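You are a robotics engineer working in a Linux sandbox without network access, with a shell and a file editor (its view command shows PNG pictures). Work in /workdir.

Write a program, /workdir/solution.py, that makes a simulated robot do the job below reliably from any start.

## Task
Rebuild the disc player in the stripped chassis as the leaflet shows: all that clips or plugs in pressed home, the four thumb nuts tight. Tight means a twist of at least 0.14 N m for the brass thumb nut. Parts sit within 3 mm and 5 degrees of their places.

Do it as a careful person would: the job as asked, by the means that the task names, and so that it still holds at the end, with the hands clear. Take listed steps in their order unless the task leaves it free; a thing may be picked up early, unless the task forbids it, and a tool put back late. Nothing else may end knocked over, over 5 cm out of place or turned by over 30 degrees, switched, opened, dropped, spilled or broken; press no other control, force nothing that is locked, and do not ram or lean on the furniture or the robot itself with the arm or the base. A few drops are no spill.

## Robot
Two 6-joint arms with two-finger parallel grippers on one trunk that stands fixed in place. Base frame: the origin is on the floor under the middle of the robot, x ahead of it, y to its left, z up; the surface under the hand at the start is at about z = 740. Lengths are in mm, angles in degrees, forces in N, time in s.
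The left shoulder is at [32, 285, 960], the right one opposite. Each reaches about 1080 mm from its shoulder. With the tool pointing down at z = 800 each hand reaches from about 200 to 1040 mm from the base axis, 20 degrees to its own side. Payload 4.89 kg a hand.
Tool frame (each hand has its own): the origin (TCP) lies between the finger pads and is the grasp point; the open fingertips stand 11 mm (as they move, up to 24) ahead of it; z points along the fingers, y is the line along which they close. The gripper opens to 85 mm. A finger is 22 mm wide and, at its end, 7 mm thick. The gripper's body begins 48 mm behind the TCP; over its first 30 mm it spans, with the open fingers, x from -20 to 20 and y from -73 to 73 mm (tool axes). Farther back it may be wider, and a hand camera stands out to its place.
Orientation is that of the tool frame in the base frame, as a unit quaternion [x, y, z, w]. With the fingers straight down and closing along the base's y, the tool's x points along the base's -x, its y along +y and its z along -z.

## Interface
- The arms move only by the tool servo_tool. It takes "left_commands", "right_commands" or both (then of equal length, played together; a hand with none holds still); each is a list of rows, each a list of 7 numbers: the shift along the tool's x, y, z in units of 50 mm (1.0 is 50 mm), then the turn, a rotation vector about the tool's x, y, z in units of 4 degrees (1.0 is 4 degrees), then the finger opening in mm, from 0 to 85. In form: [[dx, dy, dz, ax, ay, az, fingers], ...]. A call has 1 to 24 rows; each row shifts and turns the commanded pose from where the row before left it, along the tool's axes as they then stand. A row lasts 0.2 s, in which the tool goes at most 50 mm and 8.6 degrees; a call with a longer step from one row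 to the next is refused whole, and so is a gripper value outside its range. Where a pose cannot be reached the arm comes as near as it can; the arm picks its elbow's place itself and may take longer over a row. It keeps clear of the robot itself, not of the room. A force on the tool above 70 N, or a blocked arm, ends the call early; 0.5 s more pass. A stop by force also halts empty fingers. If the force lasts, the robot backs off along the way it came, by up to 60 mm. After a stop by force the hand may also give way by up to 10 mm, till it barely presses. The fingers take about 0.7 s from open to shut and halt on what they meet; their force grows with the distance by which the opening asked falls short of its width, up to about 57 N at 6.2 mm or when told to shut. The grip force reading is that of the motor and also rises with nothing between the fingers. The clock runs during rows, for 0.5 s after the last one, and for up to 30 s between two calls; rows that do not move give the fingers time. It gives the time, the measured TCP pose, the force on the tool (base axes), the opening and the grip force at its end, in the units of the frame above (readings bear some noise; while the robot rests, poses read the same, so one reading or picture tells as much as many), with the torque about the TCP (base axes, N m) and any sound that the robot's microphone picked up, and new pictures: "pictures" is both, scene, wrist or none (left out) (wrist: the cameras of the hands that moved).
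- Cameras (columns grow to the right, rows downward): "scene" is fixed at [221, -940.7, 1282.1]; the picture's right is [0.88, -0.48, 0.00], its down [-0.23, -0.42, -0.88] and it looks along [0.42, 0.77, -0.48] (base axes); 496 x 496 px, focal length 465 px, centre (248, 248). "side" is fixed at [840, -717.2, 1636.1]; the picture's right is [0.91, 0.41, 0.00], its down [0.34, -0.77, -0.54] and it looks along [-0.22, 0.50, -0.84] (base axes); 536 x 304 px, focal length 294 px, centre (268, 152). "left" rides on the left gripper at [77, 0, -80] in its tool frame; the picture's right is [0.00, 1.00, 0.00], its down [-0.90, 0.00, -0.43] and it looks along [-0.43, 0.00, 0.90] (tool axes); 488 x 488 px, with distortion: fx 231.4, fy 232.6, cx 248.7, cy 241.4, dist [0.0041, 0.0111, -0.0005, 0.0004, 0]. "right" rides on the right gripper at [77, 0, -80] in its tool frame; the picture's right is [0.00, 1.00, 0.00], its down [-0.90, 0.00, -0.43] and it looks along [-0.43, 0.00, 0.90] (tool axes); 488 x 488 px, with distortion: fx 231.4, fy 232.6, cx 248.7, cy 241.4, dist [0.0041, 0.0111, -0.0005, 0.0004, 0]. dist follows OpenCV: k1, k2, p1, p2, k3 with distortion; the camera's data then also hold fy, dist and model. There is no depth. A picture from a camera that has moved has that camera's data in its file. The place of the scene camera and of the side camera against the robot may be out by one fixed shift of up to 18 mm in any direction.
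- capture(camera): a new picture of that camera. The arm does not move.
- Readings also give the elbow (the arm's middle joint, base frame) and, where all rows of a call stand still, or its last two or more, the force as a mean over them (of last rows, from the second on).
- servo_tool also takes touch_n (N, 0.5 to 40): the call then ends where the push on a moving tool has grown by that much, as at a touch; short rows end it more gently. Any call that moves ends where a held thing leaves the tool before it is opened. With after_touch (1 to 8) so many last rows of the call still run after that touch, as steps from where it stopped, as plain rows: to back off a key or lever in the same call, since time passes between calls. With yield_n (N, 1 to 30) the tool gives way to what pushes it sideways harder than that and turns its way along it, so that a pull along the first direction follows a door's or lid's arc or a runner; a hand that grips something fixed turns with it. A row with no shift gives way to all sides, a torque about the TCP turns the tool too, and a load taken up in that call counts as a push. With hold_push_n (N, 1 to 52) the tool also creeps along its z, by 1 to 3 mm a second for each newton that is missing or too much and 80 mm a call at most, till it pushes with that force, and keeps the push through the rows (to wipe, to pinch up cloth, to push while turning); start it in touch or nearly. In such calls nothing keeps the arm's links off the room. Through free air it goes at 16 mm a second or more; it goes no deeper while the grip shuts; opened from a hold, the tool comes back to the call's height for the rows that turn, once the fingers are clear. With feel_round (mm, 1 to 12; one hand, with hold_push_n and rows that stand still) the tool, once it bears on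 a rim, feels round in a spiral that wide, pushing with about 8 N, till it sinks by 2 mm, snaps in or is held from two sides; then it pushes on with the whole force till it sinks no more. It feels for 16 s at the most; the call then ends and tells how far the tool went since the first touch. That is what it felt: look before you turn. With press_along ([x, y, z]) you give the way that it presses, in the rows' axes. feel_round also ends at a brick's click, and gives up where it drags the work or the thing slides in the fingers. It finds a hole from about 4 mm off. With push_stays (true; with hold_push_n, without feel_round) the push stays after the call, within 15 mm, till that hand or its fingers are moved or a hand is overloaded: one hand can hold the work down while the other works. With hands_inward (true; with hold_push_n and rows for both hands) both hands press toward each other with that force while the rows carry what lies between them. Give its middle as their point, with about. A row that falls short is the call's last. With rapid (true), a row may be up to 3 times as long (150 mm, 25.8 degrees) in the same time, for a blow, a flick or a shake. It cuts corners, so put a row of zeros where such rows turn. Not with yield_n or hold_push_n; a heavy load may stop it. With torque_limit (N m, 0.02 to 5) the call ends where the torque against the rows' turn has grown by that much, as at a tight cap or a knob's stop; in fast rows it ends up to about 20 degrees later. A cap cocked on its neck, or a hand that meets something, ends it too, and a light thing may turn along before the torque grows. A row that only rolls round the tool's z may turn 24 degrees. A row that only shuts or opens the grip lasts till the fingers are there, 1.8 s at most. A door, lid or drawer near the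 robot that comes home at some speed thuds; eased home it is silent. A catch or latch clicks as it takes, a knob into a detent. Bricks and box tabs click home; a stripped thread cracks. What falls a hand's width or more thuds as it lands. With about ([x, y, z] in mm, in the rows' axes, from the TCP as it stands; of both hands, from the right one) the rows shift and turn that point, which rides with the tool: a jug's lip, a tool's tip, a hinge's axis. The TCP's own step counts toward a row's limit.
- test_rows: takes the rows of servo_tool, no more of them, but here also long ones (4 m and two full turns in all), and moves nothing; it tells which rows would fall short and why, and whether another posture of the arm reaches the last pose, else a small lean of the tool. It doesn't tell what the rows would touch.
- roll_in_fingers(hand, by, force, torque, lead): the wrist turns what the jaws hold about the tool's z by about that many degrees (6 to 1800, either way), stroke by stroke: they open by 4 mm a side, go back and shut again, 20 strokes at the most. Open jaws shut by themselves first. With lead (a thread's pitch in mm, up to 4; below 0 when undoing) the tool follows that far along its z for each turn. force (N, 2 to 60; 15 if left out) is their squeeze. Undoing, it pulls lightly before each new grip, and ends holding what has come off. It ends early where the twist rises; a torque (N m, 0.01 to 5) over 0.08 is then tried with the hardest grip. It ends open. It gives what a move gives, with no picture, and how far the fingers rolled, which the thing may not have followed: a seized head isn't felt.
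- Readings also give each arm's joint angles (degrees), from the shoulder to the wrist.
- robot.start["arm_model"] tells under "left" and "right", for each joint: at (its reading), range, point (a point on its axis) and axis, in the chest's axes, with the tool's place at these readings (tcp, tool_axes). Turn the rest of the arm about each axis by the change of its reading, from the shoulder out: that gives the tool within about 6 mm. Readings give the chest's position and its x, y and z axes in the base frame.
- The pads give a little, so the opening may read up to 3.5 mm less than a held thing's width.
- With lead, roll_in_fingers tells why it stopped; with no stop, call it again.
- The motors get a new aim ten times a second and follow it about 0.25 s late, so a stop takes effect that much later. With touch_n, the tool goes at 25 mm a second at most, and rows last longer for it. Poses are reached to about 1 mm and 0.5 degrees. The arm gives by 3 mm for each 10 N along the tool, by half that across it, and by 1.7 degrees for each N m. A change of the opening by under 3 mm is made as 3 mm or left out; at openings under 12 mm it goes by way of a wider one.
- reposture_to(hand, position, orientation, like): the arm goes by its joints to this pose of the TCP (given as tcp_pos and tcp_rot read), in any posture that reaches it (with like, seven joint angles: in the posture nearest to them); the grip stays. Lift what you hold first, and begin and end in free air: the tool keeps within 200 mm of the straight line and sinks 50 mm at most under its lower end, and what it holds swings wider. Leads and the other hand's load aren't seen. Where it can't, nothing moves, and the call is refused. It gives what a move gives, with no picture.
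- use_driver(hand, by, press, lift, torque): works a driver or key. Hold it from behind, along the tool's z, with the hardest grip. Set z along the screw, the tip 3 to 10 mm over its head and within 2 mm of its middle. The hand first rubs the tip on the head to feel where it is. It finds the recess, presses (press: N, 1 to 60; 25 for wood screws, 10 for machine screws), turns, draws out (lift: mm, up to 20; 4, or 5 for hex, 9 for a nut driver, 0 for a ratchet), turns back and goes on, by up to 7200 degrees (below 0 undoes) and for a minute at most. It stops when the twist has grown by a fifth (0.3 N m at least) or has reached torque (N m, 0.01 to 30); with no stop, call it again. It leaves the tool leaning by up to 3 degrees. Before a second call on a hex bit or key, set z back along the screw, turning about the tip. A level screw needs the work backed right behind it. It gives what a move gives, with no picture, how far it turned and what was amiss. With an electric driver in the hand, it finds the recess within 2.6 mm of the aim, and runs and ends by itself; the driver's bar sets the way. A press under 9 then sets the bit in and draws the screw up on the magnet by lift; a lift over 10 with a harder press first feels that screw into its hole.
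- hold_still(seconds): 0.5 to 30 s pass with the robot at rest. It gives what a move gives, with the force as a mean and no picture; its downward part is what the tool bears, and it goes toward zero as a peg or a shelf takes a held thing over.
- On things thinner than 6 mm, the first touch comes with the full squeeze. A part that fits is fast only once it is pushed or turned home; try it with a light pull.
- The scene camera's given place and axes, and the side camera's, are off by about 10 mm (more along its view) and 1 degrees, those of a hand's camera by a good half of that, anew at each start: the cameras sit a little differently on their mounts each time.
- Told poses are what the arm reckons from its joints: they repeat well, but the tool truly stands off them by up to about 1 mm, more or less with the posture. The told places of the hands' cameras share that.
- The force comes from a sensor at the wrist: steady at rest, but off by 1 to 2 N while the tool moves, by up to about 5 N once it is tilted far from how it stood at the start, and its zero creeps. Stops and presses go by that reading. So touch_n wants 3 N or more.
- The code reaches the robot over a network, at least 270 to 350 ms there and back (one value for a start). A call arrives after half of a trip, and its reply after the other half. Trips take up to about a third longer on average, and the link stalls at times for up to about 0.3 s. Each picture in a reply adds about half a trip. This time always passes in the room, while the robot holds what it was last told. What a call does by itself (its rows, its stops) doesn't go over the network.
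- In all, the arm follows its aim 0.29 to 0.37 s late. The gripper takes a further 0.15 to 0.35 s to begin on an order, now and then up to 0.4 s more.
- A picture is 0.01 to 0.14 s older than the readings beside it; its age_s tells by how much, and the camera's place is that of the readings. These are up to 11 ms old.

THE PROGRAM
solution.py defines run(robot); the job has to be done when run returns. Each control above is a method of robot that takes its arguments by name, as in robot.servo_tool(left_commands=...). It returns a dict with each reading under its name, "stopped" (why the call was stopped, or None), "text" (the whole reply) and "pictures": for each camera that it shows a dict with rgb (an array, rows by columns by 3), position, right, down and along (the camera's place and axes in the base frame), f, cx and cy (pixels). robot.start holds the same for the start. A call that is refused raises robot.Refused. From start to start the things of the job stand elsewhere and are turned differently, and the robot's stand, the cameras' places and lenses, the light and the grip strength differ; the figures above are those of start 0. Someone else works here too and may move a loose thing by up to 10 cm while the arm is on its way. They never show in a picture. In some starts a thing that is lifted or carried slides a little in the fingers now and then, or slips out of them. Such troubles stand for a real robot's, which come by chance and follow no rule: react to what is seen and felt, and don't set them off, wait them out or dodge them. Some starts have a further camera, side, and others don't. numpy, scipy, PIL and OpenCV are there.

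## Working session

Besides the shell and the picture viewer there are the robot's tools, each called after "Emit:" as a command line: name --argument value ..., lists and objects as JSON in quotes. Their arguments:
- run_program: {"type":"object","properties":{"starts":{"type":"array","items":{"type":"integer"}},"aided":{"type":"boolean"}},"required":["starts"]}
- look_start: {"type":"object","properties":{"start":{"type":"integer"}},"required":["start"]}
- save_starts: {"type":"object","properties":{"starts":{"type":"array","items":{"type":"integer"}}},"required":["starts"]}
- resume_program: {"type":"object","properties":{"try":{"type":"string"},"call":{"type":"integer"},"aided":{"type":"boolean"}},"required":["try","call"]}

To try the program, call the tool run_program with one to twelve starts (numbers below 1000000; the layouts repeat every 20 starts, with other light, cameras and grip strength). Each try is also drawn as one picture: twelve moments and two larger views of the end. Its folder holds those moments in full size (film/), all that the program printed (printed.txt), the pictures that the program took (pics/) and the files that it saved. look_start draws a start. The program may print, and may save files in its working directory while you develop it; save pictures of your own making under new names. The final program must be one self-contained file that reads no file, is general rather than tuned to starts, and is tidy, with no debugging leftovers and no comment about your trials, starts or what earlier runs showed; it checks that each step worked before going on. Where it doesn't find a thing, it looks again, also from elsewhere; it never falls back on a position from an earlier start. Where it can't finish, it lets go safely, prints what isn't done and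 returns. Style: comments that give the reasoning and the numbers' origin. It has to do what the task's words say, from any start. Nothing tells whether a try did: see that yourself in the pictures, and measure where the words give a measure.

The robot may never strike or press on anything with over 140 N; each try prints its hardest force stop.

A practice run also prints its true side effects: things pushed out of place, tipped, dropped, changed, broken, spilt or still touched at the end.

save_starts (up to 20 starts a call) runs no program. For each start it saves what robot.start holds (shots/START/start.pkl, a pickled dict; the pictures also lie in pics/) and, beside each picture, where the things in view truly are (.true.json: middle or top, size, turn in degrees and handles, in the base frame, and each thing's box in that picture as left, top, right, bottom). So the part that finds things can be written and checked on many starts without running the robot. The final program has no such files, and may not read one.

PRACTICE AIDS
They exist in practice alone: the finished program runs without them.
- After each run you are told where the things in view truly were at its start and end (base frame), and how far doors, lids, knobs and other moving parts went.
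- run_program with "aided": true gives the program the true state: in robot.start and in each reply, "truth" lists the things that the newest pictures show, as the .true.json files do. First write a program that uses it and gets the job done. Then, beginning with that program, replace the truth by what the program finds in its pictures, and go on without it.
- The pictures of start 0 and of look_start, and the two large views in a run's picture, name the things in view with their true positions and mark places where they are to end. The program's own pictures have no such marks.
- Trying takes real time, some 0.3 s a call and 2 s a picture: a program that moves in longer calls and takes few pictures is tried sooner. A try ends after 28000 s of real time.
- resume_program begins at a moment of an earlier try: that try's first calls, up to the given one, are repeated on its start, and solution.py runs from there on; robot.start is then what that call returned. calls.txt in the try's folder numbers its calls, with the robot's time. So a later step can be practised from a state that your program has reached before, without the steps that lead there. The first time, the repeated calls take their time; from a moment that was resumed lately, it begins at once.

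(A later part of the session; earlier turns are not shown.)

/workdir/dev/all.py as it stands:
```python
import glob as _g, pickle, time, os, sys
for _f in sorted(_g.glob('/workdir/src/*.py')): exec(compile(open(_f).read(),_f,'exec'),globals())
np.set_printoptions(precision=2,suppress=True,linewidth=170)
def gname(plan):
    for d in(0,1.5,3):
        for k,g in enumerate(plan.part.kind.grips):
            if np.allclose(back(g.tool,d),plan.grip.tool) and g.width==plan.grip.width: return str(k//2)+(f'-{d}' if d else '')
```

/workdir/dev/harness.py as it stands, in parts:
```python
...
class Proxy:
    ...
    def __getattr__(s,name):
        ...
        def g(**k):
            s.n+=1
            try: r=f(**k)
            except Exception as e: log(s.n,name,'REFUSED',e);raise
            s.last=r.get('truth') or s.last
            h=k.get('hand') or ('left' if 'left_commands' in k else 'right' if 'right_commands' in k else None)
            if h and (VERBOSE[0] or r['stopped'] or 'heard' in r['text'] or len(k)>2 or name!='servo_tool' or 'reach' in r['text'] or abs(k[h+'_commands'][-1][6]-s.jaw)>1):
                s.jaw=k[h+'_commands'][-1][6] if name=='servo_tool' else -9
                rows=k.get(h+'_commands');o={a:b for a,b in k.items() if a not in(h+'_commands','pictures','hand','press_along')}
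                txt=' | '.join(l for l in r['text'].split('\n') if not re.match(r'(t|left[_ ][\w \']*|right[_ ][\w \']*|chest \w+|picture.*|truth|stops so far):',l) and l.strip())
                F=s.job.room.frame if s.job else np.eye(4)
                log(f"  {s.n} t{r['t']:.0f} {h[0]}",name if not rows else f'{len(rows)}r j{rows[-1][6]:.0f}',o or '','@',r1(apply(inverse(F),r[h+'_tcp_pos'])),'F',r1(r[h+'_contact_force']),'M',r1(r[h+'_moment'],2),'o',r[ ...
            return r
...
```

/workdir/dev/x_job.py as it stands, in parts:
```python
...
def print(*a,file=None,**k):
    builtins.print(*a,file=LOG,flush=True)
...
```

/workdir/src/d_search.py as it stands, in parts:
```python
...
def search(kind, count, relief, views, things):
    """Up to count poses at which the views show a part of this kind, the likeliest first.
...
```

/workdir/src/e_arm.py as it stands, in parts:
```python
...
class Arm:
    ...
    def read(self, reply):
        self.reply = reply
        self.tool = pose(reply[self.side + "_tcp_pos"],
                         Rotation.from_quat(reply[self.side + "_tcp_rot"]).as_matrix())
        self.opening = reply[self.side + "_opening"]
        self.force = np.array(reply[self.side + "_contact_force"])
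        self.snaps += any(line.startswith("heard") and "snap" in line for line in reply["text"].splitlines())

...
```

Emit:
run_program --starts '[40,41,42,43,44,45,46,47]' --aided true

```text
start 40: the program ran to its end; ended at 945 s after 340 calls; force stops 2, the hardest at 75 N; side effects: none; picture: runs/021_start40/film.png
truly, at the start (base frame, mm): stripped player chassis middle [577.0, -75.0, 777.0], turned -90.0 degrees; mains switch block middle [701.0, 339.0, 762.0], turned 77.0 degrees; blue rubber damper middle [298.0, 323.0, 746.0], turned 168.0 degrees; blue rubber damper middle [307.0, 283.0, 746.0], turned -122.0 degrees; blue rubber damper middle [760.0, 185.0, 754.0], turned -33.0 degrees; blue rubber damper middle [602.0, 374.0, 747.0], turned -180.0 degrees; black disc drive middle [516.0, 212.0, 764.0], turned -16.0 degrees; blue display board middle [794.0, -505.0, 751.0], turned -58.0 degrees; black front panel middle [734.0, -35.0, 771.0], turned -90.0 degrees; brown mains board middle [684.0, 215.0, 762.0], turned 0.0 degrees; green decoder board middle [550.0, -337.0, 762.0], turned -90.0 degrees; white ceramic fuse middle [808.0, 297.0, 743.0], turned -143.0 degrees; finned cooler middle [669.0, -324.0, 758.0], turned 25.0 degrees; tuner module middle [655.0, -438.0, 754.0], turned 167.0 degrees; brass thumb nut middle [515.0, -410.0, 754.0], turned -179.0 degrees; brass thumb nut middle [609.0, -477.0, 754.0], turned 46.0 degrees
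truly, at the end (base frame, mm): stripped player chassis middle [578.0, -75.0, 777.0], turned -90.0 degrees; mains switch block middle [670.0, 63.0, 791.0], turned -90.0 degrees; blue rubber damper middle [529.0, -11.0, 769.0], turned 128.0 degrees; blue rubber damper middle [642.0, -11.0, 769.0], turned -106.0 degrees; blue rubber damper middle [642.0, -123.0, 769.0], turned 41.0 degrees; blue rubber damper middle [530.0, -123.0, 769.0], turned -172.0 degrees; black disc drive middle [585.0, -67.0, 791.0], turned -90.0 degrees; blue display board middle [795.0, -505.0, 751.0], turned -59.0 degrees; black front panel middle [734.0, -35.0, 771.0], turned -90.0 degrees; brown mains board middle [586.0, 63.0, 785.0], turned -90.0 degrees; green decoder board middle [593.0, -203.0, 785.0], turned -90.0 degrees; white ceramic fuse middle [546.0, 62.0, 782.0], turned 90.0 degrees; finned cooler middle [552.0, -201.0, 786.0], turned 90.0 degrees; tuner module middle [600.0, -234.0, 790.0], turned -90.0 degrees; brass thumb nut middle [524.0, -403.0, 754.0], turned -179.0 degrees; brass thumb nut middle [610.0, -477.0, 754.0], turned 46.0 degrees
left 7 ['thumb nut']

start 41: the program ran to its end; ended at 1499 s after 362 calls; force stops 0; side effects: none; picture: runs/021_start41/film.png
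truly, at the start (base frame, mm): stripped player chassis middle [577.0, -75.0, 777.0], turned -90.0 degrees; mains switch block middle [632.0, 361.0, 762.0], turned -71.0 degrees; blue rubber damper middle [452.0, 259.0, 746.0], turned -50.0 degrees; blue rubber damper middle [398.0, 132.0, 746.0], turned -67.0 degrees; blue rubber damper middle [666.0, 304.0, 754.0], turned 152.0 degrees; blue rubber damper middle [767.0, 148.0, 754.0], turned 8.0 degrees; black disc drive middle [547.0, 210.0, 764.0], turned -90.0 degrees; blue display board middle [779.0, -505.0, 753.0], turned 41.0 degrees; black front panel middle [734.0, -35.0, 771.0], turned -90.0 degrees; brown mains board middle [684.0, 215.0, 762.0], turned 0.0 degrees; green decoder board middle [488.0, -325.0, 762.0], turned -98.0 degrees; white ceramic fuse middle [800.0, 209.0, 743.0], turned -44.0 degrees; finned cooler middle [618.0, -325.0, 758.0], turned -149.0 degrees; tuner module middle [612.0, -388.0, 754.0], turned -110.0 degrees; brass thumb nut middle [667.0, -418.0, 754.0], turned 92.0 degrees; brass thumb nut middle [642.0, -467.0, 754.0], turned -116.0 degrees
truly, at the end (base frame, mm): stripped player chassis middle [577.0, -75.0, 777.0], turned -90.0 degrees; mains switch block middle [669.0, 64.0, 791.0], turned -90.0 degrees; blue rubber damper middle [529.0, -123.0, 769.0], turned -141.0 degrees; blue rubber damper middle [641.0, -123.0, 769.0], turned -53.0 degrees; blue rubber damper middle [529.0, -11.0, 769.0], turned -21.0 degrees; black disc drive middle [585.0, -66.0, 791.0], turned -90.0 degrees; blue display board middle [780.0, -505.0, 753.0], turned 41.0 degrees; black front panel middle [735.0, -35.0, 771.0], turned -90.0 degrees; brown mains board middle [585.0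, 63.0, 785.0], turned -90.0 degrees; green decoder board middle [592.0, -203.0, 785.0], turned -90.0 degrees; white ceramic fuse middle [545.0, 63.0, 782.0], turned -90.0 degrees; finned cooler middle [551.0, -201.0, 786.0], turned -90.0 degrees; tuner module middle [600.0, -234.0, 790.0], turned -90.0 degrees; brass thumb nut middle [529.0, -11.0, 788.0], turned 112.0 degrees; brass thumb nut middle [641.0, -123.0, 788.0], turned -84.0 degrees; brass thumb nut middle [641.0, -11.0, 788.0], turned -154.0 degrees
left 4 ['thumb nut']

start 42: the program ran to its end; ended at 945 s after 324 calls; force stops 0; side effects: none; picture: runs/021_start42/film.png
truly, at the start (base frame, mm): stripped player chassis middle [577.0, -25.0, 777.0], turned -90.0 degrees; mains switch block middle [662.0, 371.0, 762.0], turned 135.0 degrees; blue rubber damper middle [368.0, 222.0, 746.0], turned -154.0 degrees; blue rubber damper middle [420.0, 217.0, 746.0], turned -82.0 degrees; blue rubber damper middle [718.0, 353.0, 754.0], turned 6.0 degrees; blue rubber damper middle [743.0, 318.0, 754.0], turned -123.0 degrees; black disc drive middle [547.0, 260.0, 764.0], turned -90.0 degrees; blue display board middle [757.0, -456.0, 753.0], turned 54.0 degrees; black front panel middle [734.0, 15.0, 771.0], turned -90.0 degrees; brown mains board middle [684.0, 265.0, 762.0], turned 0.0 degrees; green decoder board middle [492.0, -270.0, 762.0], turned 85.0 degrees; white ceramic fuse middle [726.0, 407.0, 751.0], turned 62.0 degrees; finned cooler middle [672.0, -294.0, 758.0], turned 11.0 degrees; tuner module middle [673.0, -386.0, 754.0], turned 85.0 degrees; brass thumb nut middle [598.0, -360.0, 754.0], turned -17.0 degrees; brass thumb nut middle [415.0, -423.0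, 746.0], turned -17.0 degrees
truly, at the end (base frame, mm): stripped player chassis middle [578.0, -25.0, 777.0], turned -90.0 degrees; mains switch block middle [671.0, 113.0, 791.0], turned -90.0 degrees; blue rubber damper middle [642.0, -73.0, 769.0], turned -140.0 degrees; blue rubber damper middle [530.0, -73.0, 769.0], turned 7.0 degrees; black disc drive middle [586.0, -17.0, 791.0], turned -90.0 degrees; blue display board middle [757.0, -456.0, 753.0], turned 54.0 degrees; black front panel middle [735.0, 15.0, 771.0], turned -90.0 degrees; brown mains board middle [586.0, 113.0, 785.0], turned -90.0 degrees; green decoder board middle [593.0, -153.0, 785.0], turned -90.0 degrees; white ceramic fuse middle [546.0, 113.0, 782.0], turned -90.0 degrees; finned cooler middle [552.0, -151.0, 786.0], turned 90.0 degrees; tuner module middle [601.0, -184.0, 790.0], turned -90.0 degrees; brass thumb nut middle [599.0, -360.0, 754.0], turned -17.0 degrees; brass thumb nut middle [415.0, -423.0, 746.0], turned -17.0 degrees; brass thumb nut middle [596.0, -255.0, 754.0], turned -29.0 degrees; brass thumb nut middle [642.0, 39.0, 788.0], turned -136.0 degrees
left 7 ['thumb nut']

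start 43: the program ran to its end; ended at 606 s after 240 calls; force stops 0; side effects: none; picture: runs/021_start43/film.png
truly, at the start (base frame, mm): stripped player chassis middle [627.0, -25.0, 777.0], turned -90.0 degrees; mains switch block middle [848.0, 428.0, 754.0], turned -69.0 degrees; blue rubber damper middle [606.0, 384.0, 754.0], turned -70.0 degrees; blue rubber damper middle [468.0, 241.0, 746.0], turned -103.0 degrees; blue rubber damper middle [676.0, 429.0, 747.0], turned 50.0 degrees; blue rubber damper middle [783.0, 373.0, 754.0], turned 33.0 degrees; black disc drive middle [597.0, 260.0, 764.0], turned -90.0 degrees; blue display board middle [804.0, -407.0, 753.0], turned -17.0 degrees; black front panel middle [784.0, 15.0, 771.0], turned -90.0 degrees; brown mains board middle [734.0, 265.0, 762.0], turned 0.0 degrees; green decoder board middle [600.0, -287.0, 762.0], turned -90.0 degrees; white ceramic fuse middle [802.0, 318.0, 751.0], turned -2.0 degrees; finned cooler middle [709.0, -287.0, 758.0], turned 93.0 degrees; tuner module middle [718.0, -365.0, 754.0], turned -45.0 degrees; brass thumb nut middle [588.0, -412.0, 754.0], turned 66.0 degrees; brass thumb nut middle [537.0, -462.0, 754.0], turned 78.0 degrees
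truly, at the end (base frame, mm): stripped player chassis middle [629.0, -26.0, 777.0], turned -90.0 degrees; mains switch block middle [721.0, 112.0, 791.0], turned -90.0 degrees; blue rubber damper middle [607.0, 384.0, 754.0], turned -70.0 degrees; blue rubber damper middle [468.0, 241.0, 746.0], turned -103.0 degrees; blue rubber damper middle [784.0, 373.0, 754.0], turned 33.0 degrees; black disc drive middle [598.0, 260.0, 764.0], turned -90.0 degrees; blue display board middle [805.0, -407.0, 753.0], turned -17.0 degrees; black front panel middle [785.0, 15.0, 771.0], turned -90.0 degrees; brown mains board middle [637.0, 112.0, 785.0], turned -90.0 degrees; green decoder board middle [643.0, -154.0, 785.0], turned -90.0 degrees; finned cooler middle [710.0, -287.0, 758.0], turned 93.0 degrees; tuner module middle [718.0, -365.0, 754.0], turned -46.0 degrees; brass thumb nut middle [589.0, -412.0, 754.0], turned 66.0 degrees; brass thumb nut middle [538.0, -462.0, 754.0], turned 78.0 degrees; brass thumb nut middle [652.0, -379.0, 754.0], turned -100.0 degrees; brass thumb nut middle [458.0, -432.0, 746.0], turned 46.0 degrees
left 15 ['fuse']

start 44: the program ran to its end; ended at 681 s after 254 calls; force stops 0; side effects: none; picture: runs/021_start44/film.png
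truly, at the start (base frame, mm): stripped player chassis middle [627.0, -75.0, 777.0], turned -90.0 degrees; mains switch block middle [817.0, 376.0, 758.0], turned -179.0 degrees; blue rubber damper middle [437.0, 115.0, 746.0], turned 61.0 degrees; blue rubber damper middle [522.0, 374.0, 747.0], turned 180.0 degrees; blue rubber damper middle [668.0, 354.0, 754.0], turned -12.0 degrees; blue rubber damper middle [730.0, 374.0, 749.0], turned 19.0 degrees; black disc drive middle [597.0, 210.0, 764.0], turned -90.0 degrees; blue display board middle [701.0, -489.0, 753.0], turned 131.0 degrees; black front panel middle [784.0, -35.0, 771.0], turned -90.0 degrees; brown mains board middle [734.0, 215.0, 762.0], turned 0.0 degrees; green decoder board middle [600.0, -337.0, 762.0], turned -90.0 degrees; white ceramic fuse middle [735.0, 325.0, 751.0], turned -82.0 degrees; finned cooler middle [714.0, -313.0, 758.0], turned -90.0 degrees; tuner module middle [748.0, -404.0, 754.0], turned 95.0 degrees; brass thumb nut middle [550.0, -425.0, 754.0], turned -90.0 degrees; brass thumb nut middle [466.0, -499.0, 746.0], turned -83.0 degrees
truly, at the end (base frame, mm): stripped player chassis middle [627.0, -75.0, 777.0], turned -90.0 degrees; mains switch block middle [719.0, 64.0, 791.0], turned -90.0 degrees; blue rubber damper middle [691.0, -11.0, 769.0], turned 91.0 degrees; blue rubber damper middle [522.0, 374.0, 747.0], turned 180.0 degrees; blue rubber damper middle [691.0, -123.0, 769.0], turned -14.0 degrees; blue rubber damper middle [579.0, -11.0, 769.0], turned -97.0 degrees; black disc drive middle [597.0, 210.0, 764.0], turned -90.0 degrees; blue display board middle [701.0, -489.0, 753.0], turned 131.0 degrees; black front panel middle [784.0, -35.0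, 771.0], turned -90.0 degrees; brown mains board middle [635.0, 63.0, 785.0], turned -90.0 degrees; green decoder board middle [643.0, -203.0, 785.0], turned -90.0 degrees; white ceramic fuse middle [595.0, 63.0, 782.0], turned -90.0 degrees; finned cooler middle [602.0, -201.0, 786.0], turned -90.0 degrees; tuner module middle [650.0, -234.0, 790.0], turned -90.0 degrees; brass thumb nut middle [550.0, -425.0, 754.0], turned -90.0 degrees; brass thumb nut middle [466.0, -499.0, 746.0], turned -83.0 degrees
left 9 ['damper']

start 45: the program ran to its end; ended at 1588 s after 362 calls; force stops 0; side effects: none; picture: runs/021_start45/film.png
truly, at the start (base frame, mm): stripped player chassis middle [677.0, -25.0, 777.0], turned -90.0 degrees; mains switch block middle [811.0, 396.0, 762.0], turned 12.0 degrees; blue rubber damper middle [510.0, 154.0, 746.0], turned 10.0 degrees; blue rubber damper middle [443.0, 153.0, 746.0], turned 120.0 degrees; blue rubber damper middle [724.0, 414.0, 754.0], turned -33.0 degrees; blue rubber damper middle [876.0, 207.0, 754.0], turned 105.0 degrees; black disc drive middle [647.0, 260.0, 764.0], turned -90.0 degrees; blue display board middle [875.0, -456.0, 753.0], turned -143.0 degrees; black front panel middle [834.0, 15.0, 771.0], turned -90.0 degrees; brown mains board middle [784.0, 265.0, 762.0], turned 0.0 degrees; green decoder board middle [650.0, -287.0, 762.0], turned -90.0 degrees; white ceramic fuse middle [848.0, 310.0, 751.0], turned -4.0 degrees; finned cooler middle [764.0, -263.0, 758.0], turned -90.0 degrees; tuner module middle [570.0, -383.0, 754.0], turned 162.0 degrees; brass thumb nut middle [772.0, -387.0, 754.0], turned -68.0 degrees; brass thumb nut middle [706.0, -459.0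, 754.0], turned 120.0 degrees
truly, at the end (base frame, mm): stripped player chassis middle [673.0, -28.0, 777.0], turned -90.0 degrees; mains switch block middle [767.0, 109.0, 791.0], turned -90.0 degrees; black disc drive middle [681.0, -20.0, 791.0], turned -90.0 degrees; blue display board middle [876.0, -456.0, 753.0], turned -143.0 degrees; black front panel middle [835.0, 15.0, 771.0], turned -90.0 degrees; brown mains board middle [682.0, 110.0, 785.0], turned -90.0 degrees; green decoder board middle [688.0, -156.0, 785.0], turned -90.0 degrees; white ceramic fuse middle [642.0, 109.0, 782.0], turned -90.0 degrees; finned cooler middle [647.0, -154.0, 786.0], turned -91.0 degrees; tuner module middle [695.0, -187.0, 790.0], turned -90.0 degrees; brass thumb nut middle [625.0, -76.0, 788.0], turned -98.0 degrees; brass thumb nut middle [626.0, 36.0, 788.0], turned 150.0 degrees; brass thumb nut middle [738.0, 35.0, 788.0], turned -37.0 degrees; brass thumb nut middle [737.0, -77.0, 788.0], turned -2.0 degrees; grey clamp bridge middle [841.0, -265.0, 755.0], turned -90.0 degrees; blue cloth middle [663.0, -586.0, 761.0], its own corners [[793.0, -634.0, 741.0], [747.0, -559.0, 741.0], [599.0, -523.0, 741.0], [532.0, -666.0, 762.0]], 28% lying open
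left 4 ['thumb nut']

start 46: the program ran to its end; ended at 728 s after 285 calls; force stops 1, the hardest at 70 N; side effects: none; picture: runs/021_start46/film.png
truly, at the start (base frame, mm): stripped player chassis middle [627.0, -25.0, 777.0], turned -90.0 degrees; mains switch block middle [819.0, 373.0, 762.0], turned -135.0 degrees; blue rubber damper middle [516.0, 427.0, 747.0], turned 0.0 degrees; blue rubber damper middle [384.0, 412.0, 746.0], turned -35.0 degrees; blue rubber damper middle [717.0, 381.0, 754.0], turned 79.0 degrees; blue rubber damper middle [842.0, 300.0, 747.0], turned 90.0 degrees; black disc drive middle [578.0, 250.0, 764.0], turned 170.0 degrees; blue display board middle [776.0, -397.0, 766.0], turned -90.0 degrees; black front panel middle [784.0, 15.0, 771.0], turned -90.0 degrees; brown mains board middle [734.0, 265.0, 762.0], turned 0.0 degrees; green decoder board middle [600.0, -287.0, 762.0], turned -90.0 degrees; white ceramic fuse middle [842.0, 227.0, 743.0], turned -114.0 degrees; finned cooler middle [679.0, -375.0, 758.0], turned 173.0 degrees; tuner module middle [706.0, -315.0, 755.0], turned 63.0 degrees; brass thumb nut middle [552.0, -402.0, 754.0], turned 82.0 degrees; brass thumb nut middle [473.0, -440.0, 746.0], turned -145.0 degrees
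truly, at the end (base frame, mm): stripped player chassis middle [628.0, -25.0, 777.0], turned -90.0 degrees; mains switch block middle [721.0, 113.0, 791.0], turned -90.0 degrees; blue rubber damper middle [516.0, 427.0, 747.0], turned 0.0 degrees; blue rubber damper middle [384.0, 412.0, 746.0], turned -35.0 degrees; blue rubber damper middle [718.0, 381.0, 754.0], turned 79.0 degrees; black disc drive middle [579.0, 250.0, 764.0], turned 170.0 degrees; blue display board middle [776.0, -397.0, 766.0], turned -90.0 degrees; black front panel middle [785.0, 15.0, 771.0], turned -90.0 degrees; brown mains board middle [637.0, 113.0, 785.0], turned -90.0 degrees; green decoder board middle [643.0, -153.0, 785.0], turned -90.0 degrees; finned cooler middle [539.0, -295.0, 758.0], turned -179.0 degrees; tuner module middle [707.0, -315.0, 755.0], turned 63.0 degrees; brass thumb nut middle [553.0, -402.0, 754.0], turned 82.0 degrees; brass thumb nut middle [473.0, -440.0, 746.0], turned -145.0 degrees; brass thumb nut middle [619.0, -377.0, 754.0], turned -36.0 degrees; brass thumb nut middle [680.0, -453.0, 754.0], turned -106.0 degrees
left 15 ['fuse']

start 47: the program ran to its end; ended at 739 s after 255 calls; force stops 0; side effects: none; picture: runs/021_start47/film.png
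truly, at the start (base frame, mm): stripped player chassis middle [577.0, -75.0, 777.0], turned -90.0 degrees; mains switch block middle [793.0, 343.0, 759.0], turned 72.0 degrees; blue rubber damper middle [410.0, 127.0, 746.0], turned 109.0 degrees; blue rubber damper middle [426.0, 351.0, 746.0], turned -144.0 degrees; blue rubber damper middle [706.0, 305.0, 754.0], turned -2.0 degrees; blue rubber damper middle [732.0, 360.0, 754.0], turned -58.0 degrees; black disc drive middle [547.0, 210.0, 764.0], turned -90.0 degrees; blue display board middle [777.0, -487.0, 753.0], turned -102.0 degrees; black front panel middle [734.0, -35.0, 771.0], turned -90.0 degrees; brown mains board middle [684.0, 215.0, 762.0], turned 0.0 degrees; green decoder board middle [550.0, -337.0, 762.0], turned -90.0 degrees; white ceramic fuse middle [794.0, 177.0, 743.0], turned -118.0 degrees; finned cooler middle [664.0, -313.0, 758.0], turned -90.0 degrees; tuner module middle [646.0, -423.0, 754.0], turned 179.0 degrees; brass thumb nut middle [494.0, -459.0, 754.0], turned 161.0 degrees; brass thumb nut middle [453.0, -512.0, 748.0], turned 115.0 degrees
truly, at the end (base frame, mm): stripped player chassis middle [575.0, -74.0, 777.0], turned -89.0 degrees; mains switch block middle [665.0, 66.0, 791.0], turned -89.0 degrees; blue rubber damper middle [410.0, 127.0, 746.0], turned 109.0 degrees; blue rubber damper middle [426.0, 351.0, 746.0], turned -144.0 degrees; black disc drive middle [547.0, 210.0, 764.0], turned -90.0 degrees; blue display board middle [778.0, -487.0, 753.0], turned -102.0 degrees; black front panel middle [734.0, -35.0, 771.0], turned -90.0 degrees; brown mains board middle [581.0, 64.0, 785.0], turned -89.0 degrees; green decoder board middle [592.0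, -202.0, 785.0], turned -89.0 degrees; finned cooler middle [665.0, -313.0, 758.0], turned -90.0 degrees; tuner module middle [601.0, -235.0, 791.0], turned -89.0 degrees; brass thumb nut middle [495.0, -459.0, 754.0], turned 161.0 degrees; brass thumb nut middle [453.0, -512.0, 748.0], turned 115.0 degrees; brass thumb nut middle [590.0, -420.0, 754.0], turned -70.0 degrees; brass thumb nut middle [620.0, -496.0, 754.0], turned -88.0 degrees; grey clamp bridge middle [778.0, -359.0, 755.0], turned 2.0 degrees
left 14 ['tuner']
```

```bash
cd /workdir; cat > dev/sm.py <<'EOF'
# python dev/sm.py RUN_DIR... : one line per step: plans, troubles, time
import sys,re
for d in sys.argv[1:]:
    L=open(f'/workdir/runs/{d}/log.txt').read().split('\n');out=[];real=''
    for i,l in enumerate(L):
        if l.startswith('CHECKPOINT'):
            w=l.split();real=' '.join(w[-4:])
            if w[2]=='step': out.append([f'{w[3]}{w[4][:4]}@{w[1]}'])
        elif not out: 
            if 'look_again' in l and 'False' in l: print('  ',l.strip())
        elif l.startswith('PLAN'): m=re.search(r'(\w)\w+ open \S+ grip (\S+) -> (\w)',l);out[-1].append(''.join(m.groups()) if m else 'NONE')
        elif re.match(r'[a-z][a-z ]+: ',l): out[-1].append('['+l.split(': ',1)[1][:28]+']')
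        elif 'seen False' in l: out[-1].append('replan')
        elif 'sunk False' in l: out[-1].append('nosink')
        elif re.match(r'\w*(Error|Stuck|Trouble|Lost|Refused)\w*:',l): out[-1].append('!!'+l[:60])
        elif re.search(r'force on the tool (was|rose|went|above)|blocked|cracks|thud',l): out[-1].append('<'+(re.search(r'thud|crack|blocked',l) or ['force'])[0]+'>')
    print(d,real,'|',' '.join(o[0]+':'+'>'.join(o[1:]) for o in out if len(o)>2 or 'ALL' in sys.argv),[l for l in L if l.startswith('RESULT')][0][:40] if any(l.startswith('RESULT') for l in L) else '')
EOF
python dev/sm.py $(cd runs; ls -d 021_*)
```

```text
021_start40 real 1456 cpu 61 | 4tune@125:r2h>r0s 9damp@225:l12m><blocked>>[the arm was stopped on its w]>l12m><blocked>>[the arm was stopped on its w]>l12m><blocked>>[the arm was stopped on its w]>l12m><blocked>>[the arm was stopped on its w]>l12m><blocked>>[the arm was stopped on its w]>l12m><blocked>>[the arm was stopped on its w]>l12m><blocked>>[the arm was stopped on its w]>l12m><blocked>>[the arm was stopped on its w]>l12m><blocked>>[the arm was stopped on its w]>l12m><blocked>>[the arm was stopped on its w]>l12m>l7m>l0s 11thum@307:r0s>[it slipped out of the finger]>r0s RESULT ['thumb nut', 'thumb nut', 'thumb
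021_start41 real 2717 cpu 62 | 4tune@137:r2h>r0s 14thum@328:r2m>r0s RESULT ['thumb nut', 'clamp bridge', 'di
021_start42 real 1728 cpu 54 | 4tune@151:r2h>r0s 7damp@220:l0s>nosink RESULT ['thumb nut', 'thumb nut', 'thumb
021_start43 real 853 cpu 68 | 2swit@76:l0s>[it is not where it was]>l2m><blocked>>[the arm was stopped on its w]>l4m>l0s 3fuse@112:l0s>[it did not go home]>l0s>[the fingers did not close on]>NONE>NONE>NONE RESULT ['fuse', 'tuner', 'cooler', 'damp
021_start44 real 970 cpu 60 | 2swit@74:l3m>l0s 4tune@124:r2h>r0s 7damp@194:l1s><blocked>>[the arm was stopped on its w]>l1s 8damp@213:l7-1.5m>l0s 9damp@238:r12-1.5m>[the arm was stopped on its w]>r12-1.5m>[the arm was stopped on its w]>r12-1.5m>[the arm was stopped on its w]>r12-1.5m>[the arm was stopped on its w]>r12-1.5m>[the arm was stopped on its w]>r12-1.5m>[the arm was stopped on its w]>r12-1.5m>[the arm was stopped on its w]>r12-1.5m>[the arm was stopped on its w]>r12-1.5m>[the arm was stopped on its w]>r12-1.5m>[the arm was stopped on its w]>r12-1.5m>[the arm was stopped on its w]>r12-1.5m>[the arm was stopped on its w]>r12-1.5m>[the arm was stopped on its w]>r12-1.5m>[the arm was stopped on its w] RESULT ['damper', 'drive', 'thumb nut', 
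021_start45 real 2958 cpu 60 | 4tune@128:r2h>r0s 5cool@161:r0s>nosink>nosink 11thum@281:r0s>[it slipped out of the finger]>r0s RESULT ['thumb nut', 'clamp bridge', 'di
021_start46 real 948 cpu 75 | 3fuse@92:l2-3m>[the fingers did not close on]>l2-3m>[the fingers did not close on]>l2-1.5m>[it slipped out of the finger]>l0s>[it did not go home]>l0s>[the fingers did not close on]>NONE>r0s>[it is not where it was]>r4-3m>r0s>replan>r0s>[the fingers met something]>r1s>[the fingers met something]>r0s>[the fingers met something]>r0s>[it is not where it was]>r0s>[it is not where it was] RESULT ['fuse', 'tuner', 'cooler', 'damp
021_start47 real 1043 cpu 98 | 3fuse@81:l2m>l0s 4tune@124:r2h>r0s>[it is not where it was]>r1s>[it does not show at its seat]>r0s>[it is not where it was]>NONE>NONE>NONE RESULT ['tuner', 'cooler', 'damper', 'da
```

```bash
cd /workdir; cat > dev/lg.sh <<'EOF'
#!/bin/bash
# dev/lg.sh RUN FROM_CALL [lines]
awk -v n=$2 'f==0 && ($1=="CHECKPOINT" && $2>=n || $1+0>=n && $2 ~ /^t/){f=1} f' /workdir/runs/$1/log.txt | head -${3:-30} | sed 's/ M \[[^]]*\]//; s/the commanded pose now lies.*//' | cut -c1-${W:-210}
EOF
chmod +x dev/lg.sh; W=330 dev/lg.sh 021_start40 225 12; echo; grep -n "blocked" runs/021_start43/log.txt runs/021_start44/log.txt | cut -c1-260; W=400 dev/lg.sh 021_start44 238 9
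```

```text
CHECKPOINT 225 step 9 damper real 840 cpu 51
PLAN damper 8.7 left open 24 grip 12 -> mat from [26.7,447.3,-0.8] z[0.0,1.0,-0.1]
  226 t585 l 15r j85  @ [98.4,449.8,61.0] F [-0.1,-0.4,0.7] o 85.3 0.0 
  227 t587 l 3r j85  @ [43.5,449.5,53.0] F [-0.1,-0.3,0.5] o 85.3 0.0 the left forearm leant on something, up to 20 N | r3 the arm was blocked; the commanded pose is now the measured one
damper: the arm was stopped on its way
  228 t589 l 6r j85 {'touch_n': 20} @ [51.2,451.9,81.7] F [-0.4,-0.2,0.2] o 85.3 0.0 the left forearm leant on something, up to 16 N
PLAN damper 10.3 left open 24 grip 12 -> mat from [26.7,447.3,-0.8] z[0.0,1.0,-0.1]
  229 t593 l 24r j85  @ [47.9,437.9,86.1] F [-0.5,-0.3,0.8] o 85.3 0.0 the left forearm leant on something, up to 75 N | hardest press of base, trunk or arm so far: 73 N | r10 the arm was blocked (forearm on something outside); the commanded pose is now the measured one
damper: the arm was stopped on its way
  230 t595 l 6r j85 {'touch_n': 20} @ [55.3,439.5,115.3] F [0.0,-0.3,0.1] o 85.3 0.1 hardest press of base, trunk or arm so far: 73 N
PLAN damper 10.7 left open 24 grip 12 -> mat from [26.7,447.3,-0.8] z[0.0,1.0,-0.1]
  232 t600 l 3r j85  @ [43.0,450.0,55.1] F [-0.3,-0.4,0.4] o 85.3 0.1 the left forearm leant on something, up to 25 N | hardest press of base, trunk or arm so far: 73 N | r3 the arm was blocked; the commanded pose is now the measured one

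runs/021_start43/log.txt:100:  86 t242 l 3r j85  @ [172.5,492.4,61.3] F [0.9,-1.2,1.1] M [0.17,0.23,0.06] o 85.2 0.0 the left forearm leant on something, up to 21 N | r3 the arm was blocked (forearm on something outside); the commanded pose is now the measured
runs/021_start44/log.txt:260:  195 t527 l 15r j85  @ [92.7,431.6,103.8] F [-0.2,-0.2,0.0] M [0.03,-0.04,0.0] o 85.2 0.1 the left forearm leant on something, up to 28 N | r14 the arm was blocked (forearm on something outside); the commanded pose is now the meas
CHECKPOINT 238 step 9 damper real 940 cpu 53
PLAN damper 15.9 right open 24 grip 12-1.5 -> mat from [-103.1,447.9,-1.4] z[-0.0,-1.0,0.1]
  240 t652 r 24r j85  @ [-81.9,342.2,140.4] F [-0.2,-0.7,0.7] o 85.2 0.1 right hand out of reach, approached as far as the arm can: row 23 (row 23: the arm would meet the other arm; short by 18.0 mm and 0.0 degrees)
damper: the arm was stopped on its way
PLAN damper 16.6 right open 24 grip 12-1.5 -> mat from [-103.1,447.9,-1.4] z[-0.0,-1.0,0.1]
  241 t654 r 24r j85  @ [-82.0,341.9,140.3] F [0.7,0.1,0.3] o 85.2 0.0 right hand out of reach, approached as far as the arm can: row 1 (row 1: the arm would meet the other arm; short by 6.0 mm and 7.0 degrees)
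damper: the arm was stopped on its way
PLAN damper 17.9 right open 24 grip 12-1.5 -> mat from [-103.1,447.9,-1.4] z[-0.0,-1.0,0.1]
  242 t655 r 4r j85  @ [-82.0,341.9,140.3] F [0.6,0.1,0.4] o 85.2 0.1 right hand out of reach, approached as far as the arm can: row 1 (row 1: the arm would meet the other arm; short by 30.0 mm and 1.0 degrees)
```

```bash
cd /workdir; dev/lg.sh 021_start40 307 60 | grep -v "fit#.*\(CHASSIS\)"; grep -A12 "GAVE UP" runs/021_start4[0125]/log.txt | grep -i "stuck\|error" | grep -v raise
```

```text
CHECKPOINT 307 step 11 thumb nut real 1124 cpu 57
PLAN thumb nut 0.9 right open 31.2 grip 0 -> seat from [-62.8,-335.5,6.0] z[-0.0,-0.0,1.0]
  309 t800 r 9r j85  @ [-6.6,-350.8,88.1] F [-0.3,-0.3,-0.4] o 85.3 0.0 hardest press of base, trunk or arm so far: 79 N
    fit#101 NUT 2 v d [0.59,-0.02,0.44] [0.1,-1.1,-0.0] w 0.66
    fit#102 NUT 2 v d [-0.01,-0.0,0.07] [-0.0,-0.2,-0.0] w 0.66
    fit#103 NUT 2 v d [0.62,-0.06,3.02] [-0.0,-3.7,0.0] w 0.39
    fit#104 NUT 2 v d [-0.14,0.02,0.49] [0.2,0.0,0.0] w 0.40
   seen True [-62.2,-335.5,6.5] z[0.0,0.0,1.0] truth-belief [-0.0,0.0,-0.6]
  311 t804 r 3r j31  @ [-63.1,-335.6,58.7] F [-0.2,-0.4,-0.2] o 31.2 0.0 hardest press of base, trunk or arm so far: 79 N
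  312 t806 r 5r j31 {'touch_n': 6} @ [-63.2,-335.6,33.3] F [-0.3,0.1,0.6] o 31.2 0.0 hardest press of base, trunk or arm so far: 79 N
  313 t808 r 3r j0  @ [-63.2,-335.7,33.1] F [-0.2,0.0,0.5] o 18.5 48.9 hardest press of base, trunk or arm so far: 79 N
  314 t810 r 4r j0 {'touch_n': 25} @ [-63.5,-335.7,52.8] F [0.0,-0.7,0.2] o 18.5 48.7 hardest press of base, trunk or arm so far: 79 N
  315 t812 r 24r j0  @ [-29.8,-301.2,118.4] F [-1.0,-0.3,0.6] o 0.0 37.9 hardest press of base, trunk or arm so far: 79 N | r7 the held thing left the tool; the commanded pose is now the measured one
thumb nut: it slipped out of the fingers
  316 t814 r 3r j85  @ [-42.2,-356.4,105.8] F [-0.5,-0.1,-0.2] o 85.3 0.2 hardest press of base, trunk or arm so far: 79 N
   look_round ['[-53.8,-328.4,6.3] z[-0.0,-0.0,1.0]']
PLAN thumb nut 0.9 right open 31.2 grip 0 -> seat from [-154.4,-421.1,-2.3] z[-0.0,-0.0,1.0]
    fit#105 NUT 2 v d [-0.1,0.06,0.39] [-1.0,0.6,-0.0] w 0.49
    fit#106 NUT 2 v d [-0.05,-0.02,0.09] [-0.4,0.2,-0.0] w 0.50
    fit#107 NUT 2 v d [-0.07,-0.22,2.64] [-2.8,-3.7,-0.1] w 0.30
    fit#108 NUT 2 v d [-0.13,0.1,0.59] [-0.1,-0.4,-0.0] w 0.30
   seen True [-154.5,-421.0,-1.8] z[0.0,0.0,1.0] truth-belief [100.0,92.8,7.7]
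  322 t829 r 3r j31  @ [-154.1,-420.7,49.9] F [-0.4,-1.0,0.1] o 31.7 0.1 hardest press of base, trunk or arm so far: 79 N
  323 t831 r 5r j31 {'touch_n': 6} @ [-154.1,-420.3,24.5] F [-0.3,-0.5,0.5] o 31.7 0.1 hardest press of base, trunk or arm so far: 79 N
  324 t833 r 3r j0  @ [-154.1,-420.3,24.5] F [0.0,-0.3,0.5] o 18.7 48.4 hardest press of base, trunk or arm so far: 79 N
  325 t835 r 4r j0 {'touch_n': 25} @ [-154.2,-420.4,44.6] F [-0.6,-0.9,-0.4] o 18.7 48.6 hardest press of base, trunk or arm so far: 79 N
    fit#109 NUT 1 v d [-0.07,-0.18,-0.17] [-0.2,0.4,-0.0] w 0.57
    fit#110 NUT 1 v d [0.73,0.34,-1.47] [-0.4,0.6,-0.0] w 0.59
  328 t845 r 3r j0 {'touch_n': 6} @ [64.9,64.2,79.6] F [0.4,-0.5,0.3] o 18.7 48.6 hardest press of base, trunk or arm so far: 79 N
     off seat hover [-0.0,-0.4,12.6] [-0.1,-0.2,-0.0]
  330 t849 r 9r j0 {'touch_n': 5} @ [64.7,63.3,71.1] F [0.1,-0.3,0.5] o 18.7 48.7 hardest press of base, trunk or arm so far: 79 N | r6 TOUCH
     off seat sunk True [0.1,-0.3,4.1] [-0.1,-0.1,-0.0]
  331 t913 r roll_in_fingers {'by': 1800, 'torque': 0.2, 'lead': 0.8} @ [64.0,62.8,70.1] F [0.0,-0.7,-0.7] o 28.3 0.0 hardest press of base, trunk or arm so far: 79 N | fingers rolled: 1060.0 | strokes: 7
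  332 t924 r roll_in_fingers {'by': 1800, 'torque': 0.2, 'lead': 0.8} @ [64.2,63.0,73.2] F [-0.3,-0.6,0.9] o 0.0 35.6 hardest press of base, trunk or arm so far: 79 N | stopped: the force on the tool passed its
  333 t927 r roll_in_fingers {'by': 1800, 'torque': 0.2, 'lead': 0.8} @ [64.0,63.0,74.1] F [-0.6,-0.7,0.7] o 0.0 34.9 hardest press of base, trunk or arm so far: 79 N | fingers rolled: 0.0 | strokes: 0 | stoppe
  334 t929 r roll_in_fingers {'by': 1800, 'torque': 0.2, 'lead': 0.8} @ [64.0,63.0,74.1] F [-0.5,-0.7,0.5] o 0.0 35.4 hardest press of base, trunk or arm so far: 79 N | fingers rolled: 0.0 | strokes: 0 | stoppe
  335 t932 r roll_in_fingers {'by': 1800, 'torque': 0.2, 'lead': 0.8} @ [64.0,63.0,74.1] F [-0.6,-0.7,0.6] o 0.0 35.9 hardest press of base, trunk or arm so far: 79 N | fingers rolled: 0.0 | strokes: 0 | stoppe
  336 t934 r roll_in_fingers {'by': 1800, 'torque': 0.2, 'lead': 0.8} @ [64.0,63.0,74.1] F [-0.4,-0.7,0.7] o 0.0 35.6 hardest press of base, trunk or arm so far: 79 N | fingers rolled: 0.0 | strokes: 0 | stoppe
  337 t937 r roll_in_fingers {'by': 1800, 'torque': 0.2, 'lead': 0.8} @ [64.0,63.0,74.1] F [-0.5,-0.9,0.3] o 0.0 35.1 hardest press of base, trunk or arm so far: 79 N | fingers rolled: 0.0 | strokes: 0 | stoppe
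  338 t939 r roll_in_fingers {'by': 1800, 'torque': 0.2, 'lead': 0.8} @ [64.0,63.0,74.1] F [-0.4,-0.7,0.4] o 0.0 35.7 hardest press of base, trunk or arm so far: 79 N | fingers rolled: 0.0 | strokes: 0 | stoppe
  339 t941 r 4r j0  @ [63.8,63.0,104.0] F [0.2,-0.9,-0.1] o 0.0 35.3 hardest press of base, trunk or arm so far: 79 N
    fit#112 NUT 1 v d [0.35,0.47,0.66] [0.2,-0.2,0.0] w 0.67
    fit#113 NUT 1 v d [-0.09,-0.07,-0.98] [0.1,-0.2,0.0] w 0.66
    fit#114 NUT 1 v d [-0.54,-0.61,-2.54] [0.3,-0.2,-0.0] w 0.63
   seated 0.7 truth-belief [-118.0,-392.4,-34.6]
GAVE UP Traceback (most recent call last):
  File "<string>", line 37, in run
  File "/workdir/src/j_job.py", line 82, in work
    self.carry_out(step)
    ~~~~~~~~~~~~~~^^^^^^
  File "<string>", line 28, in co
  File "/workdir/src/j_job.py", line 69, in carry_out
    self.move_part(step, plan)
    ~~~~~~~~~~~~~~^^^^^^^^^^^^
  File "/workdir/src/j_job.py", line 30, in move_part
    self.put_in(step, plan)
    ~~~~~~~~~~~^^^^^^^^^^^^
  File "/workdir/src/i_fitting.py", line 126, in put_in
    raise Stuck("it did not come tight on its seat")
```

```bash
cd /workdir; sed -i 's/|stops so far):/|stops so far|hardest press[^:]*):/' dev/harness.py; sed -i 's/; s\/the commanded pose/; s\/hardest press of base, trunk or arm so far: [0-9]* N\/\/; s\/the commanded pose/' dev/lg.sh; grep "^  33[23] " runs/021_start40/log.txt | cut -c190-600; for n in 41 42 45; do echo $n; grep -B3 -A0 "roll_in\|seated.*truth" runs/021_start$n/log.txt | awk '/roll_in/{f=1} f' | grep "roll_in\|sunk\|seated" | sed 's/roll_in_fingers {[^}]*}//; s/ M \[[^]]*\]//; s/the twist at the wrist rose to the torque asked for/TIGHT/' | cut -c1-200; done
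```

```text
opped: the force on the tool passed its limit at 75 N (the readings are from after the stop); the commanded pose is now the measured one | fingers rolled: 0.0 | strokes: 0
fingers rolled: 0.0 | strokes: 0 | stopped: the jaws are shut, and hold nothing
41
  291 t777 r  @ [65.6,63.0,68.5] F [0.9,0.1,-0.2] o 28.4 0.0 fingers rolled: 1060.0 | strokes: 7
  292 t842 r  @ [65.3,63.3,66.7] F [0.6,0.0,0.9] o 28.4 0.1 fingers rolled: 900.0 | strokes: 6
  293 t876 r  @ [65.2,63.2,66.3] F [0.2,0.1,0.2] o 28.4 0.0 fingers rolled: 202.0 | strokes: 4 | stopped: TIGHT
  294 t889 r  @ [65.2,63.3,66.4] F [0.4,0.3,0.4] o 28.4 0.1 fingers rolled: 0.0 | strokes: 2 | stopped: TIGHT
   seated -0.8 truth-belief [26.1,-407.1,-34.2]
     off seat sunk True [0.4,0.1,4.0] [-0.2,0.1,0.0]
  310 t988 r  @ [64.9,-48.5,67.9] F [0.6,0.3,0.5] o 28.4 0.0 fingers rolled: 1070.0 | strokes: 7
  311 t1050 r  @ [64.3,-48.5,65.1] F [0.2,-0.3,0.9] o 28.4 0.1 fingers rolled: 900.0 | strokes: 6
  312 t1085 r  @ [65.1,-48.3,64.2] F [0.3,0.2,0.5] o 28.4 0.1 fingers rolled: 182.0 | strokes: 4 | stopped: TIGHT
   seated -0.2 truth-belief [0.3,-0.3,0.0]
     off seat sunk True [0.1,-0.6,4.3] [0.0,0.2,0.0]
  324 t1178 r  @ [-47.6,63.3,69.6] F [0.4,0.1,0.7] o 28.4 0.0 fingers rolled: 1050.0 | strokes: 7
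  325 t1242 r  @ [-47.4,63.6,66.9] F [0.1,0.3,0.4] o 28.4 0.1 fingers rolled: 900.0 | strokes: 6
  326 t1276 r  @ [-47.5,63.8,66.7] F [0.6,-0.1,0.1] o 28.4 0.1 fingers rolled: 228.0 | strokes: 4 | stopped: TIGHT
  327 t1289 r  @ [-47.5,63.7,66.8] F [-0.1,0.3,0.9] o 28.4 0.0 fingers rolled: 1.0 | strokes: 2 | stopped: TIGHT
   seated -0.7 truth-belief [-0.4,-0.3,0.3]
     off seat sunk True [0.3,0.2,3.8] [-0.3,-0.0,-0.0]
  353 t1413 r  @ [-47.1,-47.4,69.5] F [-0.3,0.1,0.6] o 28.4 0.0 fingers rolled: 1000.0 | strokes: 7
  354 t1476 r  @ [-47.8,-48.3,69.3] F [0.5,0.1,0.3] o 28.1 0.0 fingers rolled: 900.0 | strokes: 6
  355 t1479 r  @ [-48.0,-48.2,71.3] F [0.3,0.1,0.6] o 0.0 39.3 fingers rolled: 0.0 | strokes: 0 | stopped: the jaws are shut, and hold nothing
  356 t1481 r  @ [-48.0,-48.2,71.3] F [0.2,0.0,0.4] o 0.0 38.7 fingers rolled: 0.0 | strokes: 0 | stopped: the jaws are shut, and hold nothing
  357 t1484 r  @ [-48.0,-48.2,71.3] F [0.3,-0.1,0.3] o 0.0 39.0 fingers rolled: 0.0 | strokes: 0 | stopped: the jaws are shut, and hold nothing
  358 t1486 r  @ [-48.0,-48.2,71.3] F [0.5,0.0,0.5] o 0.0 39.7 fingers rolled: 0.0 | strokes: 0 | stopped: the jaws are shut, and hold nothing
  359 t1489 r  @ [-48.0,-48.2,71.3] F [0.2,-0.1,0.3] o 0.0 38.9 fingers rolled: 0.0 | strokes: 0 | stopped: the jaws are shut, and hold nothing
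  360 t1491 r  @ [-48.0,-48.2,71.3] F [0.3,0.1,0.1] o 0.0 39.3 fingers rolled: 0.0 | strokes: 0 | stopped: the jaws are shut, and hold nothing
   seated 0.4 truth-belief [111.7,0.4,0.1]
42
  315 t834 r  @ [65.4,63.5,69.7] F [0.4,-0.6,-0.1] o 28.5 0.0 fingers rolled: 1050.0 | strokes: 7
  316 t896 r  @ [65.5,63.2,68.4] F [0.2,0.3,-0.2] o 28.5 0.1 fingers rolled: 900.0 | strokes: 6
  317 t926 r  @ [66.2,64.2,70.6] F [0.3,-0.2,0.1] o 0.0 40.5 fingers rolled: 180.0 | strokes: 2 | stopped: the grip shut on nothing
  318 t928 r  @ [66.1,64.2,70.6] F [0.4,-0.5,-0.1] o 0.0 41.0 fingers rolled: 0.0 | strokes: 0 | stopped: the jaws are shut, and hold nothing
  319 t931 r  @ [66.1,64.2,70.6] F [0.4,-0.4,-0.2] o 0.0 40.6 fingers rolled: 0.0 | strokes: 0 | stopped: the jaws are shut, and hold nothing
  320 t933 r  @ [66.1,64.2,70.6] F [0.3,-0.4,-0.1] o 0.0 40.7 fingers rolled: 0.0 | strokes: 0 | stopped: the jaws are shut, and hold nothing
  321 t936 r  @ [66.1,64.2,70.7] F [0.4,-0.5,-0.2] o 0.0 40.9 fingers rolled: 0.0 | strokes: 0 | stopped: the jaws are shut, and hold nothing
  322 t938 r  @ [66.1,64.2,70.6] F [0.3,-0.2,-0.1] o 0.0 40.7 fingers rolled: 0.0 | strokes: 0 | stopped: the jaws are shut, and hold nothing
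   seated -0.4 truth-belief [-46.1,-294.2,-34.0]
45
  307 t860 r  @ [62.1,59.2,69.7] F [-0.9,0.2,0.7] o 28.3 0.0 fingers rolled: 1060.0 | strokes: 7
  308 t923 r  @ [61.9,59.5,68.6] F [-1.0,0.5,0.0] o 28.3 0.1 fingers rolled: 900.0 | strokes: 6
  309 t958 r  @ [61.5,59.3,67.5] F [-0.4,0.2,0.4] o 28.3 0.1 fingers rolled: 202.0 | strokes: 4 | stopped: TIGHT
  310 t970 r  @ [61.5,59.4,67.5] F [-0.7,0.3,0.3] o 28.3 0.1 fingers rolled: 0.0 | strokes: 2 | stopped: TIGHT
   seated -1.0 truth-belief [-0.9,-0.6,0.2]
     off seat sunk True [0.2,-0.1,4.6] [0.4,0.2,0.0]
  323 t1065 r  @ [60.8,-52.6,69.6] F [0.0,-0.3,0.6] o 28.3 0.0 fingers rolled: 1060.0 | strokes: 7
  324 t1128 r  @ [61.4,-52.4,67.1] F [-0.1,0.4,1.0] o 28.3 0.0 fingers rolled: 900.0 | strokes: 6
  325 t1161 r  @ [61.4,-52.3,66.5] F [-0.3,0.4,0.2] o 28.3 0.2 fingers rolled: 212.0 | strokes: 4 | stopped: TIGHT
  326 t1174 r  @ [61.5,-52.3,66.6] F [-0.7,-0.3,1.2] o 28.3 0.1 fingers rolled: 0.0 | strokes: 2 | stopped: TIGHT
   seated -0.6 truth-belief [0.4,111.1,0.3]
     off seat sunk True [-0.3,-0.4,3.9] [0.0,0.3,0.0]
  338 t1268 r  @ [-52.2,59.8,69.6] F [-0.1,0.1,0.9] o 28.3 0.0 fingers rolled: 1050.0 | strokes: 7
  339 t1330 r  @ [-52.8,59.7,68.3] F [0.1,0.2,0.4] o 28.3 0.0 fingers rolled: 900.0 | strokes: 6
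  340 t1365 r  @ [-52.6,59.9,67.6] F [-0.1,0.6,0.2] o 28.3 0.0 fingers rolled: 202.0 | strokes: 4 | stopped: TIGHT
  341 t1378 r  @ [-52.7,59.9,67.6] F [0.0,0.9,0.3] o 28.3 0.1 fingers rolled: 0.0 | strokes: 2 | stopped: TIGHT
   seated -1.2 truth-belief [-1.5,-1.0,0.6]
     off seat sunk True [-0.3,-0.5,3.9] [0.2,0.1,0.0]
  353 t1469 r  @ [-52.5,-51.7,70.0] F [-0.7,0.8,0.3] o 28.3 0.1 fingers rolled: 1000.0 | strokes: 7
  354 t1532 r  @ [-50.5,-50.6,68.6] F [-0.6,0.4,0.3] o 28.3 0.0 fingers rolled: 900.0 | strokes: 6
  355 t1570 r  @ [-51.1,-50.7,71.4] F [0.2,0.4,1.0] o 0.0 44.8 fingers rolled: 279.0 | strokes: 3 | stopped: the grip shut on nothing
  356 t1573 r  @ [-51.1,-50.7,71.4] F [0.0,0.3,0.7] o 0.0 44.3 fingers rolled: 0.0 | strokes: 0 | stopped: the jaws are shut, and hold nothing
  357 t1575 r  @ [-51.1,-50.7,71.4] F [0.1,0.5,0.8] o 0.0 44.9 fingers rolled: 0.0 | strokes: 0 | stopped: the jaws are shut, and hold nothing
  358 t1578 r  @ [-51.1,-50.7,71.4] F [0.0,0.5,0.9] o 0.0 44.7 fingers rolled: 0.0 | strokes: 0 | stopped: the jaws are shut, and hold nothing
  359 t1580 r  @ [-51.1,-50.7,71.4] F [0.0,0.2,0.8] o 0.0 45.3 fingers rolled: 0.0 | strokes: 0 | stopped: the jaws are shut, and hold nothing
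  360 t1582 r  @ [-51.1,-50.7,71.4] F [0.0,0.4,1.0] o 0.0 45.6 fingers rolled: 0.0 | strokes: 0 | stopped: the jaws are shut, and hold nothing
   seated -0.4 truth-belief [-1.1,-0.5,0.5]
```

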